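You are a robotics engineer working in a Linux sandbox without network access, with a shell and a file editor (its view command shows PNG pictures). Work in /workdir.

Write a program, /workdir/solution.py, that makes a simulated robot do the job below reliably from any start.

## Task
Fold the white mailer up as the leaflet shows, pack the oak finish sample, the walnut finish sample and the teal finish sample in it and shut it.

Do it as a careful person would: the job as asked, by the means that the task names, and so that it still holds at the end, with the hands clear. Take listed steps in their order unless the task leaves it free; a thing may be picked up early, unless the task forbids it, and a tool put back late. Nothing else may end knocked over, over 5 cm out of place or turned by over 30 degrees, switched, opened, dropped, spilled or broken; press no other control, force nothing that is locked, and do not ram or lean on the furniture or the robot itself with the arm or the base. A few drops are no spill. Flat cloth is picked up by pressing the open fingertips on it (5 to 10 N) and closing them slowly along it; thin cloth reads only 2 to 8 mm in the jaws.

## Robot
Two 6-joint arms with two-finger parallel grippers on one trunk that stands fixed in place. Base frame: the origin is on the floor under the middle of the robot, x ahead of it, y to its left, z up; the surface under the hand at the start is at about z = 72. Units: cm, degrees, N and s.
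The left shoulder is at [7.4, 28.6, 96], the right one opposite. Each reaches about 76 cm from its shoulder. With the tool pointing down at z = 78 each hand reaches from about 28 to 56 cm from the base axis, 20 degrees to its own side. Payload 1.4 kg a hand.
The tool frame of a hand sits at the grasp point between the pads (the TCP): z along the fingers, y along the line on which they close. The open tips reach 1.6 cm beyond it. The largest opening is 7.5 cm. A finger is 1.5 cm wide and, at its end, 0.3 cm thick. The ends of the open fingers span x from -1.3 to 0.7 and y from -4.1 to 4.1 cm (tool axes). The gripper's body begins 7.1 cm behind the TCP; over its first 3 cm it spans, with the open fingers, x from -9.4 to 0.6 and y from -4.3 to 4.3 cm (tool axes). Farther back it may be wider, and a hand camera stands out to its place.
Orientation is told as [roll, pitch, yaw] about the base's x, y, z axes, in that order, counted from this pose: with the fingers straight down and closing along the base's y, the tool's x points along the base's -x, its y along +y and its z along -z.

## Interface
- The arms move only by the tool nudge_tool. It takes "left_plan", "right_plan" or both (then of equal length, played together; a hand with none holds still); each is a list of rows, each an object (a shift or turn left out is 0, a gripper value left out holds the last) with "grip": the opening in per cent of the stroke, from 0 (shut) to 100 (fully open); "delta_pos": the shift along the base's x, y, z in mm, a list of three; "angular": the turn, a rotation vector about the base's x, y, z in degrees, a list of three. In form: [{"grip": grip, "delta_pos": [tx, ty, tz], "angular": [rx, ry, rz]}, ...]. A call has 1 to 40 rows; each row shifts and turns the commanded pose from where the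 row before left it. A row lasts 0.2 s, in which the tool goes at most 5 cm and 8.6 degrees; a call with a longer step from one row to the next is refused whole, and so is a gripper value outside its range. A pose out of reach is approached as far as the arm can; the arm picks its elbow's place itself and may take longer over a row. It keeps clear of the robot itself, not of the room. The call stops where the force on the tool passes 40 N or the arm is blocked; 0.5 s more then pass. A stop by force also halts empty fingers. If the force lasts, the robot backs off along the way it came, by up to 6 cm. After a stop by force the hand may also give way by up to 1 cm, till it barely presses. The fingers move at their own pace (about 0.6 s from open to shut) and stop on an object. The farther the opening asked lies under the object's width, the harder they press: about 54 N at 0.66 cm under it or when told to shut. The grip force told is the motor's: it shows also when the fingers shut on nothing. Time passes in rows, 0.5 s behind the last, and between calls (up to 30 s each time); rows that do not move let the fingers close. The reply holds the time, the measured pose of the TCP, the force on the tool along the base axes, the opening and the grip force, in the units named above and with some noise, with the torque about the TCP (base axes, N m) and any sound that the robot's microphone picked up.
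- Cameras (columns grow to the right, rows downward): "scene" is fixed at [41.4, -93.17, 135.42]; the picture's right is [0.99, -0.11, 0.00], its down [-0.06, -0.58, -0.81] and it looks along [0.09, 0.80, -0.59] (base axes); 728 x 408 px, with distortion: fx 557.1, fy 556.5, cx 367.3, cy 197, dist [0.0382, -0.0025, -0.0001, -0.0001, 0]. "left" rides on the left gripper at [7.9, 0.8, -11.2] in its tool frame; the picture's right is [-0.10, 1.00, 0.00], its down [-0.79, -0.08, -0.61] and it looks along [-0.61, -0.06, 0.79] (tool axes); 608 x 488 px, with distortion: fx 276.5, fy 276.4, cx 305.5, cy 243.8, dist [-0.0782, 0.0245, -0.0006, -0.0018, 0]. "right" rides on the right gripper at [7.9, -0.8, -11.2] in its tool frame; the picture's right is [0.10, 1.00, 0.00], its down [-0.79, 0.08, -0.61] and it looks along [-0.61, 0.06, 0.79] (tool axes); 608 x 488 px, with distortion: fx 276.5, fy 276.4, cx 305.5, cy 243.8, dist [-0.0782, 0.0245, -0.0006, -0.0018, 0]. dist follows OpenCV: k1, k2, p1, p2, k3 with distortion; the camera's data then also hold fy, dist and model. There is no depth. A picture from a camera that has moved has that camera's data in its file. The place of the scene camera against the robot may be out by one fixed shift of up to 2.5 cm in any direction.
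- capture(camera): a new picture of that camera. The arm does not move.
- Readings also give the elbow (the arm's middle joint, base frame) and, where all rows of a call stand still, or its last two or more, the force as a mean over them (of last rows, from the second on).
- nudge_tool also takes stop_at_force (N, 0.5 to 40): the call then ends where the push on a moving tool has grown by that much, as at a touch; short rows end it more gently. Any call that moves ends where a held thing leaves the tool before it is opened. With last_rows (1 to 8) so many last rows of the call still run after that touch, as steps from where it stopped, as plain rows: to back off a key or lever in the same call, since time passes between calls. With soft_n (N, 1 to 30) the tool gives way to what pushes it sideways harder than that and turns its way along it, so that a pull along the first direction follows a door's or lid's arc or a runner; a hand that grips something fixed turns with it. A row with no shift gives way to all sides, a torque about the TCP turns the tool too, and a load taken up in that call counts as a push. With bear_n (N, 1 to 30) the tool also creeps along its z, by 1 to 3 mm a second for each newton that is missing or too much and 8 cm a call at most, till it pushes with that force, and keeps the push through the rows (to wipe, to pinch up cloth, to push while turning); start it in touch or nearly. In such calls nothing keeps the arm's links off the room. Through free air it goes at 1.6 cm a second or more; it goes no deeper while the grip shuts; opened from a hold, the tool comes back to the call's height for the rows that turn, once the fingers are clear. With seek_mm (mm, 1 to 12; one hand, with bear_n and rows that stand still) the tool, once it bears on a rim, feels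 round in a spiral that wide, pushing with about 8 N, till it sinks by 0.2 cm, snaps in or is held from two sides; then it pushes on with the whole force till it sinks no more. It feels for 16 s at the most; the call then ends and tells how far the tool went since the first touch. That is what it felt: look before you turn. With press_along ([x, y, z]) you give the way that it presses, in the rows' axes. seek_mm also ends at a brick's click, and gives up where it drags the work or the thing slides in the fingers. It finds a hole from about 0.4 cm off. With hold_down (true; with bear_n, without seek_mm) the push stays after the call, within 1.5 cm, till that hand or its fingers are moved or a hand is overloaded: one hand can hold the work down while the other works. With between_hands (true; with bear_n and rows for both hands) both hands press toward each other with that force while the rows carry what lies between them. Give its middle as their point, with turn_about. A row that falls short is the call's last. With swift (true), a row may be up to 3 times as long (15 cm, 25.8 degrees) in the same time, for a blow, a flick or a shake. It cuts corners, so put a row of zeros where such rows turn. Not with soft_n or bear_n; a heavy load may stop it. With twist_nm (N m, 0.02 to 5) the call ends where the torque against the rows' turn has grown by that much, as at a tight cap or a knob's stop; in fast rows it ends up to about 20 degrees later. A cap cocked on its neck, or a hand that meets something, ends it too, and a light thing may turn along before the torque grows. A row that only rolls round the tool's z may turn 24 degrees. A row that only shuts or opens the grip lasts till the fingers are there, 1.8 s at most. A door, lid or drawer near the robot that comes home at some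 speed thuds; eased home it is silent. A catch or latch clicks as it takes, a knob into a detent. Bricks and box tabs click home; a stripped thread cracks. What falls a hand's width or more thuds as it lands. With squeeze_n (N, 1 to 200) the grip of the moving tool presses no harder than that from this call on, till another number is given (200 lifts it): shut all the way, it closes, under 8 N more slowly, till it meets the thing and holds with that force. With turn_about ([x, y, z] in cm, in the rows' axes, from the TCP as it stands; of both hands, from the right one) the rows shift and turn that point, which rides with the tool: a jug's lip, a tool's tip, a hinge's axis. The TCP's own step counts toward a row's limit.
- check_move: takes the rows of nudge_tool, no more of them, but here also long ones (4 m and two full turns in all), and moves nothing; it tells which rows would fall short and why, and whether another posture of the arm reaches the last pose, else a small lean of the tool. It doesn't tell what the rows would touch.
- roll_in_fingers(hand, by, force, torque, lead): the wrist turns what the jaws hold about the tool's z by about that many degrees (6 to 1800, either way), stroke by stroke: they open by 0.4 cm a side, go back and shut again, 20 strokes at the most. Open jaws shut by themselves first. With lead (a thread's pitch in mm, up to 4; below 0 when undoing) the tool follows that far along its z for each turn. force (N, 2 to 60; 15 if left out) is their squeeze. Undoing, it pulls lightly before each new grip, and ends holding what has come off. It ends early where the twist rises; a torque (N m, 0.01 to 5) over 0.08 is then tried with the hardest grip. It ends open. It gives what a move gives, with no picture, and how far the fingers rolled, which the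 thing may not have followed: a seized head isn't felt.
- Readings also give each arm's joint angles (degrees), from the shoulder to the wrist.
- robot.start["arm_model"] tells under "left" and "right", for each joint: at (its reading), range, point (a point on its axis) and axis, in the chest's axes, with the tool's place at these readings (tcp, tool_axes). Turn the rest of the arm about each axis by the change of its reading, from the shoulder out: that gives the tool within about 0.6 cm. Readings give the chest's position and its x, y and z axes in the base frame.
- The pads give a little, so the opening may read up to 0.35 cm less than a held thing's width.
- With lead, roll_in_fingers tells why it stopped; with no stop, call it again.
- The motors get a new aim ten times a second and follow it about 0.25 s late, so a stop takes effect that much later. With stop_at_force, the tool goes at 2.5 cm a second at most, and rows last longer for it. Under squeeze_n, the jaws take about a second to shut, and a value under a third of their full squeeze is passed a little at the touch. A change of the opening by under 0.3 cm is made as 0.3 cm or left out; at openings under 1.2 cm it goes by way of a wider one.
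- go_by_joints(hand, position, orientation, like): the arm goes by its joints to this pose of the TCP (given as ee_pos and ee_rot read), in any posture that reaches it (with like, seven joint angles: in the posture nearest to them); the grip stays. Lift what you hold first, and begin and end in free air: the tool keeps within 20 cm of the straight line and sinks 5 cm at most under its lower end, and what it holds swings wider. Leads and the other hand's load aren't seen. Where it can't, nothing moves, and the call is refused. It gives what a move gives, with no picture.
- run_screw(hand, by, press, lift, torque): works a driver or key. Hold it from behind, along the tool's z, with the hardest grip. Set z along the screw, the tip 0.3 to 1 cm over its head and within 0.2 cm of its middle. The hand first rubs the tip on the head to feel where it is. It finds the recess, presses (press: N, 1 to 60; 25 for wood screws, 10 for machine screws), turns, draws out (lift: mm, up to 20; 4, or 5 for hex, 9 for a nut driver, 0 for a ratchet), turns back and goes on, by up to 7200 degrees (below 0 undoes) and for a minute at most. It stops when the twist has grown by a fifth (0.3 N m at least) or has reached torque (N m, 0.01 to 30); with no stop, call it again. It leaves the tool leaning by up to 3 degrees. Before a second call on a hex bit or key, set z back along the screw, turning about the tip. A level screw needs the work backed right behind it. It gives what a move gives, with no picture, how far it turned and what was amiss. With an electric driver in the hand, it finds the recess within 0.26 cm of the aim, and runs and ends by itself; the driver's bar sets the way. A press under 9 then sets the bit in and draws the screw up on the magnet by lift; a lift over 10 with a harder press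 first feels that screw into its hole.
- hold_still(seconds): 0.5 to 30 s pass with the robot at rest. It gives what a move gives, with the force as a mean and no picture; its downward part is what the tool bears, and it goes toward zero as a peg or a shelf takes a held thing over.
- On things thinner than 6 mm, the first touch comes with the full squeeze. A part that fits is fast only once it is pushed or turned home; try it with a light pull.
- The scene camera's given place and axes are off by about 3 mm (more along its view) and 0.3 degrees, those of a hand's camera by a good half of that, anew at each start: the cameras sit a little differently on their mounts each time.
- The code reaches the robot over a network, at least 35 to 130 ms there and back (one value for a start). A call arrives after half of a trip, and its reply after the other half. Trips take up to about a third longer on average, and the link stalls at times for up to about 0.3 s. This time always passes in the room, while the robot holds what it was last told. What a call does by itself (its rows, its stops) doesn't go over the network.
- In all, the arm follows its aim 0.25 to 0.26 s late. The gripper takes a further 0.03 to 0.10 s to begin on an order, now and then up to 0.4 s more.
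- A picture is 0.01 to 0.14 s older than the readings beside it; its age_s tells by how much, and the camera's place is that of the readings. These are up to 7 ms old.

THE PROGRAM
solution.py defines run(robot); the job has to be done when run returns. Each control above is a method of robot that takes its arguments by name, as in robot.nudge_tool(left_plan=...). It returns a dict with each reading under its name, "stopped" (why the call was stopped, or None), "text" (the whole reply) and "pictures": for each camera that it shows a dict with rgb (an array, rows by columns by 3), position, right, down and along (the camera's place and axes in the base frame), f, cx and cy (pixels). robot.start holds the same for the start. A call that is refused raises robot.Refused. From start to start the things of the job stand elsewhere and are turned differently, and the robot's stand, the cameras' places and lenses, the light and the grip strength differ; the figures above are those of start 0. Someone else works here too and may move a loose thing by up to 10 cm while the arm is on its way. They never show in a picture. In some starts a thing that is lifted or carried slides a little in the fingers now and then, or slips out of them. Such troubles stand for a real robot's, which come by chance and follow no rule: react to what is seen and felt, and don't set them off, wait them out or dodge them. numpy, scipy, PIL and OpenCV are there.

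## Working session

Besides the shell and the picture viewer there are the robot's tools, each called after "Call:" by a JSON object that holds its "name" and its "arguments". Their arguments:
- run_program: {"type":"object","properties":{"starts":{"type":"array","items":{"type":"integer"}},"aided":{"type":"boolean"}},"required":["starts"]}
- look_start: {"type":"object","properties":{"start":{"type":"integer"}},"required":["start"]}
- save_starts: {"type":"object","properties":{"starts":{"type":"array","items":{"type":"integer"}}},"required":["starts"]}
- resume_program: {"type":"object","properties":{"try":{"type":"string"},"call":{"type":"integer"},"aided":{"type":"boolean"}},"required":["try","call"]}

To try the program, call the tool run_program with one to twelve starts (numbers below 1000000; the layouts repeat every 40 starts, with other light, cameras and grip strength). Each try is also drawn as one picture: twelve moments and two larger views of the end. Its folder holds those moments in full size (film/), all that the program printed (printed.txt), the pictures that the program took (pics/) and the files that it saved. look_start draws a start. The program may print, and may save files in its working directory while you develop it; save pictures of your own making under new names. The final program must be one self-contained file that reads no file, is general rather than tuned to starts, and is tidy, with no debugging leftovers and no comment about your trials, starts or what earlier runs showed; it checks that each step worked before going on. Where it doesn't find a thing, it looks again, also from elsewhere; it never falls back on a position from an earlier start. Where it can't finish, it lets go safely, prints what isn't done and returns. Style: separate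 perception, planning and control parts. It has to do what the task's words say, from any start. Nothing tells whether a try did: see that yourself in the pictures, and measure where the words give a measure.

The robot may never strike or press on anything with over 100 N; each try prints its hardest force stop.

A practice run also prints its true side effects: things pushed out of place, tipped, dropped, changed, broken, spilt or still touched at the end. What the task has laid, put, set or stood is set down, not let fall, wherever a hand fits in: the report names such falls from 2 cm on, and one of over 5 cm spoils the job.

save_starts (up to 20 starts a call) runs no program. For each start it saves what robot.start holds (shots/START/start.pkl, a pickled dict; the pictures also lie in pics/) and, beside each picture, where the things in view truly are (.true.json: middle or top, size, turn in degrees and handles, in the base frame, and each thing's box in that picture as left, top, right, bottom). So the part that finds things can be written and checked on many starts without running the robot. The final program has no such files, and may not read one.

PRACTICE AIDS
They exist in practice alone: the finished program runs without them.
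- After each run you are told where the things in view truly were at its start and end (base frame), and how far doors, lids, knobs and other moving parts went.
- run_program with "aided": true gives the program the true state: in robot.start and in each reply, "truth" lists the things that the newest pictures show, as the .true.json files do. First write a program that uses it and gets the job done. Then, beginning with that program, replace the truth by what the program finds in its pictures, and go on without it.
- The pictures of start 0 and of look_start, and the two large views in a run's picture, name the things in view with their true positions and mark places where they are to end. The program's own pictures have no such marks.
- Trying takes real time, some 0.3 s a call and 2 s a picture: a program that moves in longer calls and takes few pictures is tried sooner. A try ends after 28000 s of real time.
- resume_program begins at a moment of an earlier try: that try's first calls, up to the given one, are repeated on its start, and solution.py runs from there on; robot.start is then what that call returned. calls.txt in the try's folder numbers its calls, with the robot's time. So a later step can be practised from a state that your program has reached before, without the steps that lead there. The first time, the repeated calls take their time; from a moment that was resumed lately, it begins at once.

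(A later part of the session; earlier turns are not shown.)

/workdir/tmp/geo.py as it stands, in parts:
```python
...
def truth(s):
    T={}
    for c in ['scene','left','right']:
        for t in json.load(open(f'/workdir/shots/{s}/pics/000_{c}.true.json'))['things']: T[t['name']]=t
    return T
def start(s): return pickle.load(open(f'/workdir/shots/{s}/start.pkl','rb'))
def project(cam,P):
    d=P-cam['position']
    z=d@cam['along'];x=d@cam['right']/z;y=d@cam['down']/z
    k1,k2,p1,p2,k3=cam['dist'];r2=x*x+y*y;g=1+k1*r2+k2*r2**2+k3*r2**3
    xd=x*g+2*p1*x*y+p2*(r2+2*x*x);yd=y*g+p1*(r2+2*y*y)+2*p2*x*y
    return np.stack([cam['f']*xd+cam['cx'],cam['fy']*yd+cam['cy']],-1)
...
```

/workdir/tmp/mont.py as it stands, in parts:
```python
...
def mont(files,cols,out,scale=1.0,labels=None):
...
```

View /workdir/start0/pics/000_scene.png

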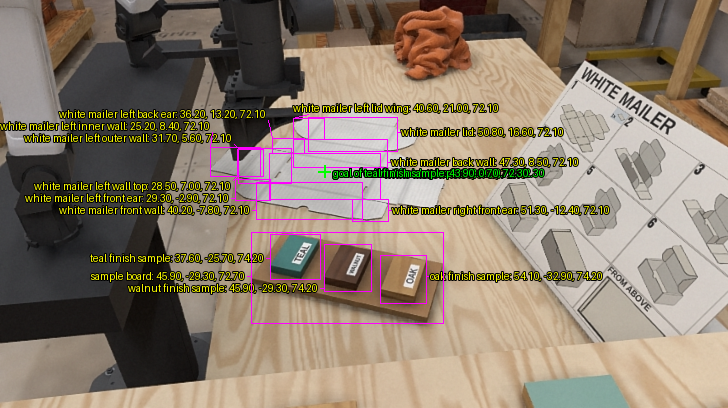

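View /workdir/start0/pics/000_left.png

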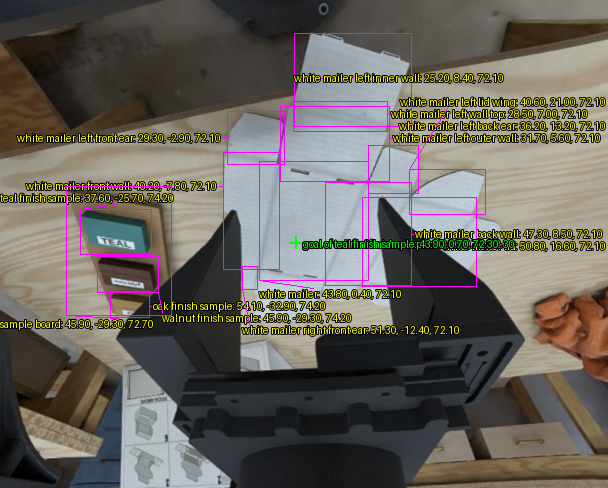

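```bash
cd /workdir; cat shots/21/pics/000_left.true.json | head -c 6000; echo; ls runs/011_start21 runs/011_start21/film; cat runs/011_start21/log.txt | head -80
```

```text
{"time_s": 0.0, "things": [{"name": "white mailer", "centre": [40.7, 5.3, 72.1], "size": [19.6, 11.3, 0.3], "yaw": -67.0, "tilt": 0, "foot_top_z": [72.0, 72.3], "box": [262, 139, 416, 253]}, {"name": "oak finish sample", "centre": [36.9, -24.5, 74.2], "size": [8.0, 5.2, 1.6], "yaw": -94.0, "tilt": 0, "foot_top_z": [73.4, 75.0], "box": [93, 187, 166, 224]}, {"name": "white mailer inside", "top": [41.0, 5.5, 72.3], "size": [15.2, 8.6], "yaw": -67.0}, {"name": "walnut finish sample", "centre": [45.8, -25.0, 74.2], "size": [8.0, 5.2, 1.6], "yaw": -94.0, "tilt": 0, "foot_top_z": [73.4, 75.0], "box": [122, 237, 184, 268]}, {"name": "teal finish sample", "centre": [54.8, -25.6, 74.2], "size": [8.0, 5.2, 1.6], "yaw": -94.0, "tilt": 0, "foot_top_z": [73.4, 75.0], "box": [145, 275, 178, 298]}, {"name": "white mailer front wall", "centre": [32.5, 1.8, 72.1], "moves": "turns", "axis": [-0.39, 0.92, 0.0], "pivot": [35.5, 3.1, 72.1], "now": 0.0, "shut_open": [90.0, 0.0], "box": [236, 91, 392, 203]}, {"name": "white mailer left front ear", "centre": [27.9, 12.9, 72.1], "handles": [[27.5, 14.8, 72.1]], "moves": "turns", "axis": [0.92, 0.39, 0.0], "pivot": [28.7, 10.5, 72.1], "now": -0.0, "shut_open": [90.0, 0.0], "box": [374, 83, 431, 141]}, {"name": "sample board", "centre": [45.8, -25.0, 72.7], "size": [12.0, 28.0, 1.4], "yaw": -94.0, "tilt": 0, "foot_top_z": [72.0, 73.4], "box": [77, 165, 199, 299]}, {"name": "white mailer right front ear", "centre": [37.3, -9.2, 72.1], "handles": [[38.5, -10.8, 72.1]], "moves": "turns", "axis": [-0.92, -0.39, 0.0], "pivot": [36.2, -7.0, 72.1], "now": -0.0, "shut_open": [90.0,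 0.0], "box": [216, 167, 263, 214]}, {"name": "white mailer left outer wall", "centre": [35.5, 17.3, 72.1], "moves": "turns", "axis": [0.92, 0.39, 0.0], "pivot": [36.8, 14.3, 72.1], "now": -0.0, "shut_open": [90.0, 0.0], "box": [393, 113, 462, 208]}, {"name": "white mailer right inner wall", "centre": [48.6, -13.3, 72.1], "handles": [[49.6, -15.5, 72.1]], "moves": "turns", "axis": [-0.92, -0.39, 0.0], "pivot": [47.4, -10.3, 72.1], "now": 0.0, "shut_open": [90.0, 0.0], "box": [196, 223, 264, 274]}, {"name": "white mailer left wall top", "centre": [34.1, 20.6, 72.1], "moves": "turns", "axis": [0.92, 0.39, 0.0], "pivot": [34.2, 20.3, 72.1], "now": 0.0, "shut_open": [90.0, 0.0], "box": [446, 116, 465, 188]}, {"name": "white mailer right wall top", "centre": [47.2, -10.0, 72.1], "moves": "turns", "axis": [-0.92, -0.39, 0.0], "pivot": [47.1, -9.7, 72.1], "now": 0.0, "shut_open": [90.0, 0.0], "box": [225, 222, 267, 266]}, {"name": "white mailer right outer wall", "centre": [45.8, -6.7, 72.1], "moves": "turns", "axis": [-0.92, -0.39, 0.0], "pivot": [44.5, -3.7, 72.1], "now": -0.0, "shut_open": [90.0, 0.0], "box": [227, 202, 300, 266]}, {"name": "white mailer left inner wall", "centre": [32.7, 23.9, 72.1], "handles": [[31.8, 26.1, 72.1]], "moves": "turns", "axis": [0.92, 0.39, 0.0], "pivot": [34.0, 20.9, 72.1], "now": 0.0, "shut_open": [90.0, 0.0], "box": [451, 91, 514, 187]}, {"name": "white mailer back wall", "centre": [48.9, 8.8, 72.1], "moves": "turns", "axis": [0.39, -0.92, 0.0], "pivot": [45.9, 7.5, 72.1], "now": -0.0, "shut_open": [90.0, 0.0], "box": [302, 208, 424, 276]}]}
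runs/011_start21:
calls.txt
film
film.png
log.pkl
log.txt
pics
printed.txt
solution.py

runs/011_start21/film:
00_0s.png
01_0s.png
02_13s.png
03_20s.png
04_26s.png
05_38s.png
06_45s.png
07_71s.png
08_76s.png
09_97s.png
10_109s.png
11_109s.png
   pic 0 scene M[40.7, 5.3, 72.1],-67.0,t0 
 t 2.7  M[40.7, 5.3, 72.1],-67.0,t0  
      l [30.79 28.42 85.51] err [-0.08 -0.04 -0.08] [ 0.1 -0.2  0.4] F [0.0, 0.4, 1.0] o 0.0 [ -3   9 125  44  85  20]
hold t 7.8  M[40.7, 5.4, 72.1],-67.0,t0  
      r [43.98 -1.64 73.53] err [0.27 0.16 4.1 ] [ 1.4  1.6 -0.8] F [-0.8, -4.5, 12.6] o 0.0 [27 71 54 54 62  5]
down t 10.6  M[40.7, 5.4, 72.1],-67.0,t0  
      l [31.02 28.55 73.61] err [0.15 0.09 0.12] [ 0.1 -0.   0.1] F [0.0, 1.0, 2.4] o 0.0 [ -4  29 133  16  85  20]
push t 13.1  M[40.7, 5.4, 72.1],-67.0,t0  
      l [31.48 26.96 73.65] err [-0.72  1.63  0.16] [ 3.7  1.2 -0.2] F [-1.3, 4.3, 2.4] o 0.0 [  2  30 130  18  88  24]
up t 15.1  M[40.7, 5.3, 72.1],-66.0,t0 liw=1 lwt=1 
      l [36.01 17.19 82.94] err [0.29 0.17 0.18] [ 0.2 -0.5  0. ] F [-1.4, 0.4, 0.4] o 0.0 [ 16  24 112  41  86  39]
back t 16.7  M[40.7, 5.3, 72.1],-66.0,t0 liw=1 lwt=1 
      l [30.31 30.22 85.84] err [ 0.22 -0.08  0.25] [ 0.3 -0.2  0.1] F [0.7, -0.1, 0.1] o 0.0 [ -7   8 125  45  85  16]
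   pic 1 left M[40.7, 5.3, 72.1],-66.0,t0 liw=1 lwt=1
down t 19.9  M[40.7, 5.3, 72.1],-66.0,t0 liw=1 lwt=1 
      l [30.89 28.5  73.67] err [0.02 0.04 0.18] [ 0.1 -0.2  0.1] F [0.7, 0.0, 0.3] o 0.0 [ -3  29 133  16  85  20]
push t 22.4  M[40.7, 5.3, 72.1],-66.0,t0 liw=1 lwt=0 
      l [31.48 26.98 73.6 ] err [-0.72  1.65  0.11] [ 3.8  1.1 -0.2] F [-0.8, 4.2, 2.6] o 0.0 [  2  30 130  18  89  25]
up t 24.4  M[40.6, 5.2, 72.1],-65.0,t0 liw=3 low=1 lwt=29 
      l [35.4  17.35 82.96] err [-0.32  0.33  0.2 ] [ 1.  -0.  -0.1] F [-1.6, 0.8, -0.1] o 0.0 [ 16  23 112  41  86  39]
back t 26.0  M[40.6, 5.2, 72.1],-65.0,t0 liw=3 low=1 lwt=29 
      l [30.16 30.46 85.55] err [ 0.07  0.16 -0.04] [ 0.3 -0.2  0.1] F [1.5, 0.1, 0.2] o 0.0 [ -8   8 126  44  85  16]
   pic 2 left M[40.6, 5.2, 72.1],-65.0,t0 liw=3 low=1 lwt=29
under t 29.4  M[40.6, 5.3, 72.1],-65.0,t0 liw=6 low=5 lwt=34 
      l [32.81 23.08 73.72] err [-0.38  0.08 -0.3 ] [-0.2  0.2  0.1] F [-0.5, -0.2, 0.4] o 0.0 [-14  41 139 -10  40  14]
fold45 t 30.8  M[40.6, 5.2, 72.1],-65.0,t0 liw=6 low=32 lwt=30 
      l [34.03 20.08 75.95] err [-0.79  0.94 -0.75] [2.5 1.8 1.3] F [-0.6, 5.1, -0.4] o 0.0 [ -6  34 140 -12  45  25]
   pic 3 left M[40.6, 5.2, 72.1],-65.0,t0 liw=6 low=32 lwt=30
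rel t 32.4  M[40.6, 5.2, 72.1],-65.0,t0 liw=6 low=12 lwt=30 
      l [32.73 23.84 74.54] err [-0.07 -0.08  0.02] [ 0.2 -0.   0. ] F [0.0, -0.9, 0.5] o 0.0 [-16  38 139  -6  40  11]
   pic 4 left M[40.6, 5.2, 72.1],-65.0,t0 liw=6 low=12 lwt=30
fold60 t 34.4  M[40.6, 5.2, 72.2],-65.0,t0 liw=6 low=52 lwt=30 
      l [35.1  18.66 77.06] err [-0.15  0.51 -0.47] [1.1 0.4 0.7] F [-0.3, 1.2, -0.1] o 0.0 [ -4  32 140 -14  45  29]
   pic 5 left M[40.6, 5.2, 72.2],-65.0,t0 liw=6 low=52 lwt=30
rel t 36.2  M[40.6, 5.2, 72.1],-65.0,t0 liw=6 low=22 lwt=30 
      l [32.69 23.96 74.31] err [-0.11  0.04 -0.21] [ 0.1  0.3 -0. ] F [-0.6, -1.0, -0.1] o 0.0 [-16  39 138  -5  40  11]
   pic 6 left M[40.6, 5.2, 72.1],-65.0,t0 liw=6 low=22 lwt=30
fold75 t 38.4  M[40.6, 5.2, 72.1],-65.0,t0 liw=6 low=66 lwt=30 
      l [35.49 17.36 77.36] err [-0.25  0.36 -0.69] [0.9 1.2 0.5] F [-0.5, 2.1, -0.3] o 0.0 [ -1  32 139 -14  45  32]
   pic 7 left M[40.6, 5.2, 72.1],-65.0,t0 liw=6 low=66 lwt=30
rel t 40.3  M[40.6, 5.2, 72.1],-65.0,t0 liw=6 low=30 lwt=30 
      l [32.58 23.99 74.5 ] err [-0.22  0.07 -0.02] [ 0.1  0.3 -0. ] F [-0.7, -0.2, 0.2] o 0.0 [-16  38 138  -5  40  10]
   pic 8 left M[40.6, 5.2, 72.1],-65.0,t0 liw=6 low=30 lwt=30
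fold90 t 42.7  M[40.6, 5.2, 72.1],-65.0,t0 liw=6 low=82 lwt=30 
      l [35.86 16.19 77.86] err [-0.4   0.43 -0.36] [0.8 1.  0.5] F [0.0, 2.2, -0.4] o 0.0 [  1  32 139 -15  46  35]
   pic 9 left M[40.6, 5.2, 72.1],-65.0,t0 liw=6 low=82 lwt=30
rel t 44.9  M[40.6, 5.2, 72.1],-65.0,t0 liw=6 low=38 lwt=30 
      l [32.88 23.76 74.41] err [ 0.08 -0.16 -0.11] [ 0.1  0.3 -0. ] F [0.1, -0.3, 0.1] o 0.0 [-16  39 138  -6  40  12]
   pic 10 left M[40.6, 5.2, 72.1],-65.0,t0 liw=6 low=38 lwt=30
   pic 11 left M[40.6, 5.3, 72.1],-65.0,t0 liw=6 low=38 lwt=30
fold105 t 68.2  M[40.6, 5.3, 72.1],-65.0,t0 liw=6 low=100 lwt=30 
      l [36.54 14.71 77.94] err [-0.25  0.19 -0.11] [0.3 0.7 0.2] F [-1.5, 2.1, -0.5] o 0.0 [  4  32 138 -18  47  38]
   pic 12 left M[40.6, 5.3, 72.1],-65.0,t0 liw=6 low=100 lwt=30
rel t 70.6  M[40.6, 5.3, 72.1],-65.0,t0 liw=6 low=48 lwt=30 
      l [32.9  23.85 74.49] err [ 0.1  -0.07 -0.03] [ 0.1  0.3 -0. ] F [-0.1, 0.1, 1.3] o 0.0 [-16  39 138  -5  40  11]
   pic 13 left M[40.6, 5.3, 72.1],-65.0,t0 liw=6 low=48 lwt=30
fold120 t 73.6  M[40.6, 5.3, 72.1],-65.0,t0 liw=6 low=114 lwt=30 
      l [36.9  13.53 77.68] err [-0.54  0.54 -0.2 ] [ 0.6  0.9 -0. ] F [-0.5, 1.1, 0.6] o 0.0 [ 12  29 127   6  66  40]
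   pic 14 left M[40.6, 5.3, 72.1],-65.0,t0 liw=6 low=114 lwt=30
rel t 76.1  M[40.6, 5.3, 72.1],-65.0,t0 liw=6 low=56 lwt=30 
      l [33.06 23.54 74.88] err [ 0.11 -0.01  0.01] [ 0.2  0.1 -0. ] F [1.2, -0.8, -0.5] o 0.0 [ -6  30 137   4  61  19]
   pic 15 left M[40.6, 5.3, 72.1],-65.0,t0 liw=6 low=56 lwt=30
   pic 16 left M[40.6, 5.3, 72.1],-65.0,t0 liw=6 low=56 lwt=30
fold135 t 99.8  M[40.6, 5.3, 72.1],-65.0,t0 liw=6 low=129 lwt=30 
      l [37.51 12.49 77.13] err [-0.35  0.49  0.08] [0.6 0.8 0.1] F [-0.7, 1.2, 1.1] o 0.0 [ 14  31 125   5  66  41]
   pic 17 left M[40.6, 5.3, 72.1],-65.0,t0 liw=6 low=129 lwt=30
rel t 102.6  M[40.6, 5.3, 72.1],-65.0,t0 liw=6 low=65 lwt=30 
      l [32.99 23.55 74.78] err [ 0.04  0.   -0.09] [ 0.2  0.1 -0. ] F [0.0, -0.5, -1.6] o 0.0 [ -6  30 137   4  61  19]
   pic 18 left M[40.6, 5.3, 72.1],-65.0,t0 liw=6 low=65 lwt=30
fold150 t 105.8  M[40.6, 5.3, 72.1],-65.0,t0 liw=6 low=141 lwt=30 
      l [37.87 11.69 76.54] err [-0.31  0.45  0.57] [-0.   0.5  0.1] F [-2.6, 4.0, 4.5] o 0.0 [ 15  33 124   3  66  42]
   pic 19 left M[40.6, 5.3, 72.1],-65.0,t0 liw=6 low=141 lwt=30
rel t 108.8  M[40.6, 5.3, 72.1],-65.0,t0 liw=6 low=72 lwt=30 
      l [32.76 23.48 74.88] err [-0.19 -0.07  0.01] [0.1 0.2 0.1] F [-0.1, 0.8, -0.3] o 0.0 [ -6  30 137   3  61  19]
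   pic 20 left M[40.6, 5.3, 72.1],-65.0,t0 liw=6 low=72 lwt=30
```

```bash
cd /workdir; cat > tmp/top.py <<'E'
import sys; sys.path.insert(0,'/workdir/tmp')
from geo import *; from mont import mont
def top(cam,z=72,s=3.0,X=(-20,100),Y=(-55,85)):
    xs=np.arange(X[1],X[0],-1/s);ys=np.arange(Y[1],Y[0],-1/s)
    P=np.stack(np.broadcast_arrays(xs[:,None],ys[None,:],z),-1).astype(float)
    cam={k:(np.array(v) if isinstance(v,list) else v) for k,v in cam.items()}
    uv=project(cam,P).astype(np.float32); d=(P-cam['position'])@cam['along']; uv[d<5]=-9
    return cv2.remap(np.ascontiguousarray(cam['rgb'][:,:,::-1]),uv[...,0],uv[...,1],cv2.INTER_LINEAR)
if __name__=='__main__':
    ims=[];S=range(int(sys.argv[1]),int(sys.argv[2]))
    for s in S:
        st=start(s);T=truth(s);im=top(st['pictures']['scene'])
        for c in ('right','left'):
            o=top(st['pictures'][c]);m=(im.max(2)<55)&(o.max(2)>55);im[m]=o[m]
        f=lambda p:(int((85-p[1])*3),int((100-p[0])*3))
        for p in [(6,30),(6,-30),(40,0)]: cv2.circle(im,f(p),3,(0,0,255),-1)
        ims.append(im)
        m=T['white mailer'];b=T['sample board'];print(s,m['centre'][:2],m['yaw'],b['centre'][:2],b['yaw'],end=' | ')
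    mont(ims,5,'/workdir/tmp/z.png',0.9,list(S))
E
python tmp/top.py 0 20
```

```text
0 [43.8, 0.4] -23.0 [45.9, -29.3] 66.0 | 1 [46.6, 10.1] -83.0 [50.8, -25.8] -85.0 | 2 [28.4, 10.1] -57.0 [34.5, -27.4] -124.0 | Traceback (most recent call last):
  File "/workdir/tmp/top.py", line 18, in <module>
    m=T['white mailer'];b=T['sample board'];print(s,m['centre'][:2],m['yaw'],b['centre'][:2],b['yaw'],end=' | ')
                          ~^^^^^^^^^^^^^^^^
KeyError: 'sample board'
```

View /workdir/tmp/z.png

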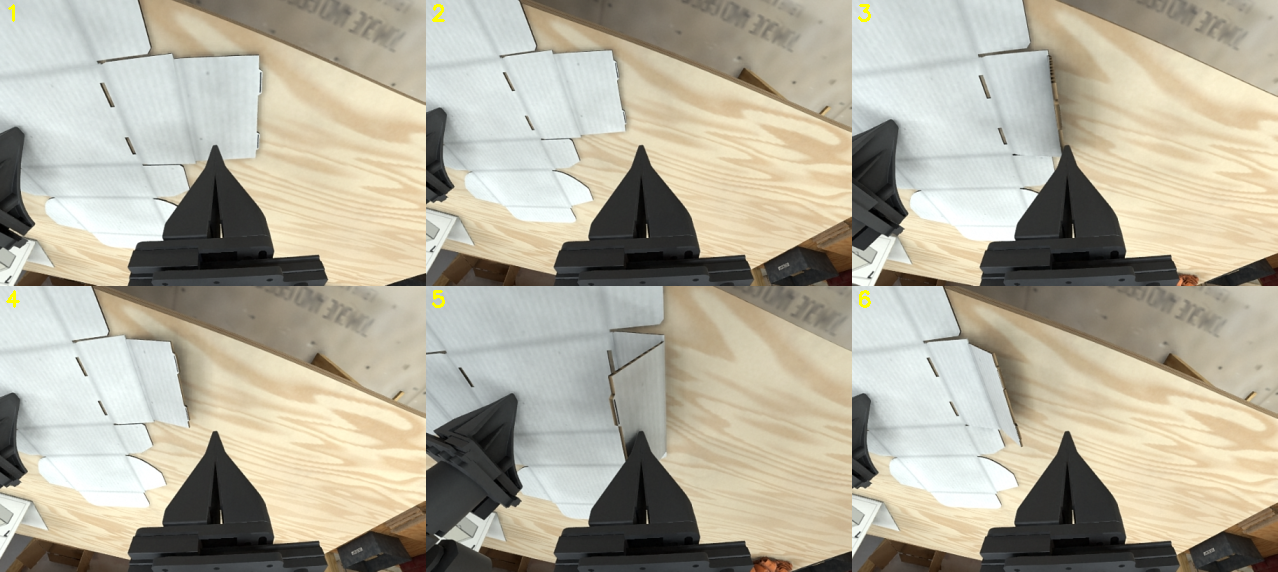

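```bash
cd /workdir; sed -i "s/b=T\['sample board'\]/b=T.get('sample board',T.get('walnut finish sample',dict(centre=[0,0],yaw=0)))/" tmp/top.py; python tmp/top.py 0 20; cp tmp/z.png tmp/top0.png; python tmp/top.py 20 40; cp tmp/z.png tmp/top1.png
```

```text
0 [43.8, 0.4] -23.0 [45.9, -29.3] 66.0 | 1 [46.6, 10.1] -83.0 [50.8, -25.8] -85.0 | 2 [28.4, 10.1] -57.0 [34.5, -27.4] -124.0 | 3 [46.6, 13.2] -79.0 [51.2, -24.9] -65.0 | 4 [37.1, 21.6] -81.0 [40.2, -15.3] -104.0 | 5 [37.1, 11.4] -61.0 [39.1, -20.7] -78.0 | 6 [37.0, 25.1] -101.0 [40.5, -15.3] 111.0 | 7 [41.3, 7.2] -119.0 [47.3, -25.7] 111.0 | 8 [40.8, 13.3] -117.0 [43.4, -26.3] -108.0 | 9 [40.6, 16.3] -127.0 [46.0, -18.5] 99.0 | 10 [38.2, 2.1] -117.0 [44.9, -28.5] -69.0 | 11 [28.0, 16.7] -123.0 [31.9, -13.8] 85.0 | 12 [43.7, 15.6] -92.0 [46.9, -16.5] -83.0 | 13 [39.5, 10.1] -109.0 [42.2, -21.9] -79.0 | 14 [3.3, 52.1] -70.0 [41.9, 24.6] -159.0 | 15 [45.0, 8.2] -75.0 [54.0, -26.0] -80.0 | 16 [39.1, 12.3] -73.0 [43.8, -22.2] -74.0 | 17 [29.3, 15.9] -51.0 [37.6, -14.4] -73.0 | 18 [36.2, 19.4] -77.0 [44.9, -11.0] -89.0 | 19 [41.2, 15.0] -104.0 [47.9, -21.9] -93.0 | 20 [48.8, 29.8] -79.0 [54.2, -14.5] 33.0 | 21 [40.7, 5.3] -67.0 [45.8, -25.0] -94.0 | 22 [32.0, 4.9] -98.0 [44.4, -31.0] -105.0 | 23 [42.4, 12.7] -109.0 [49.1, -27.1] 61.0 | 24 [36.7, 14.6] -60.0 [39.5, -19.1] -98.0 | 25 [37.8, 5.6] -103.0 [47.7, -31.3] -70.0 | 26 [52.4, 28.7] -19.0 [49.2, -10.7] 21.0 | 27 [32.4, 12.9] -53.0 [34.2, -22.2] -56.0 | 28 [35.7, 16.0] -92.0 [40.4, -17.9] -98.0 | 29 [45.4, 24.8] -132.0 [53.5, -17.2] 75.0 | 30 [47.2, 10.6] -59.0 [47.4, -21.8] -92.0 | 31 [34.5, 16.9] -87.0 [41.8, -18.3] -76.0 | 32 [31.3, 19.0] -68.0 [36.7, -13.1] -83.0 | 33 [37.1, 26.6] -88.0 [42.9, -15.9] 85.0 | 34 [43.2, 14.1] -99.0 [53.2, -15.9] 89.0 | 35 [41.7, 18.6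] -120.0 [44.0, -12.2] -87.0 | 36 [41.2, 7.9] -76.0 [54.1, -26.1] 111.0 | 37 [30.8, 7.1] -90.0 [41.1, -28.9] -86.0 | 38 [45.9, 23.3] -110.0 [50.1, -14.9] -27.0 | 39 [31.6, 15.9] -113.0 [42.8, -20.9] -109.0 | 
```

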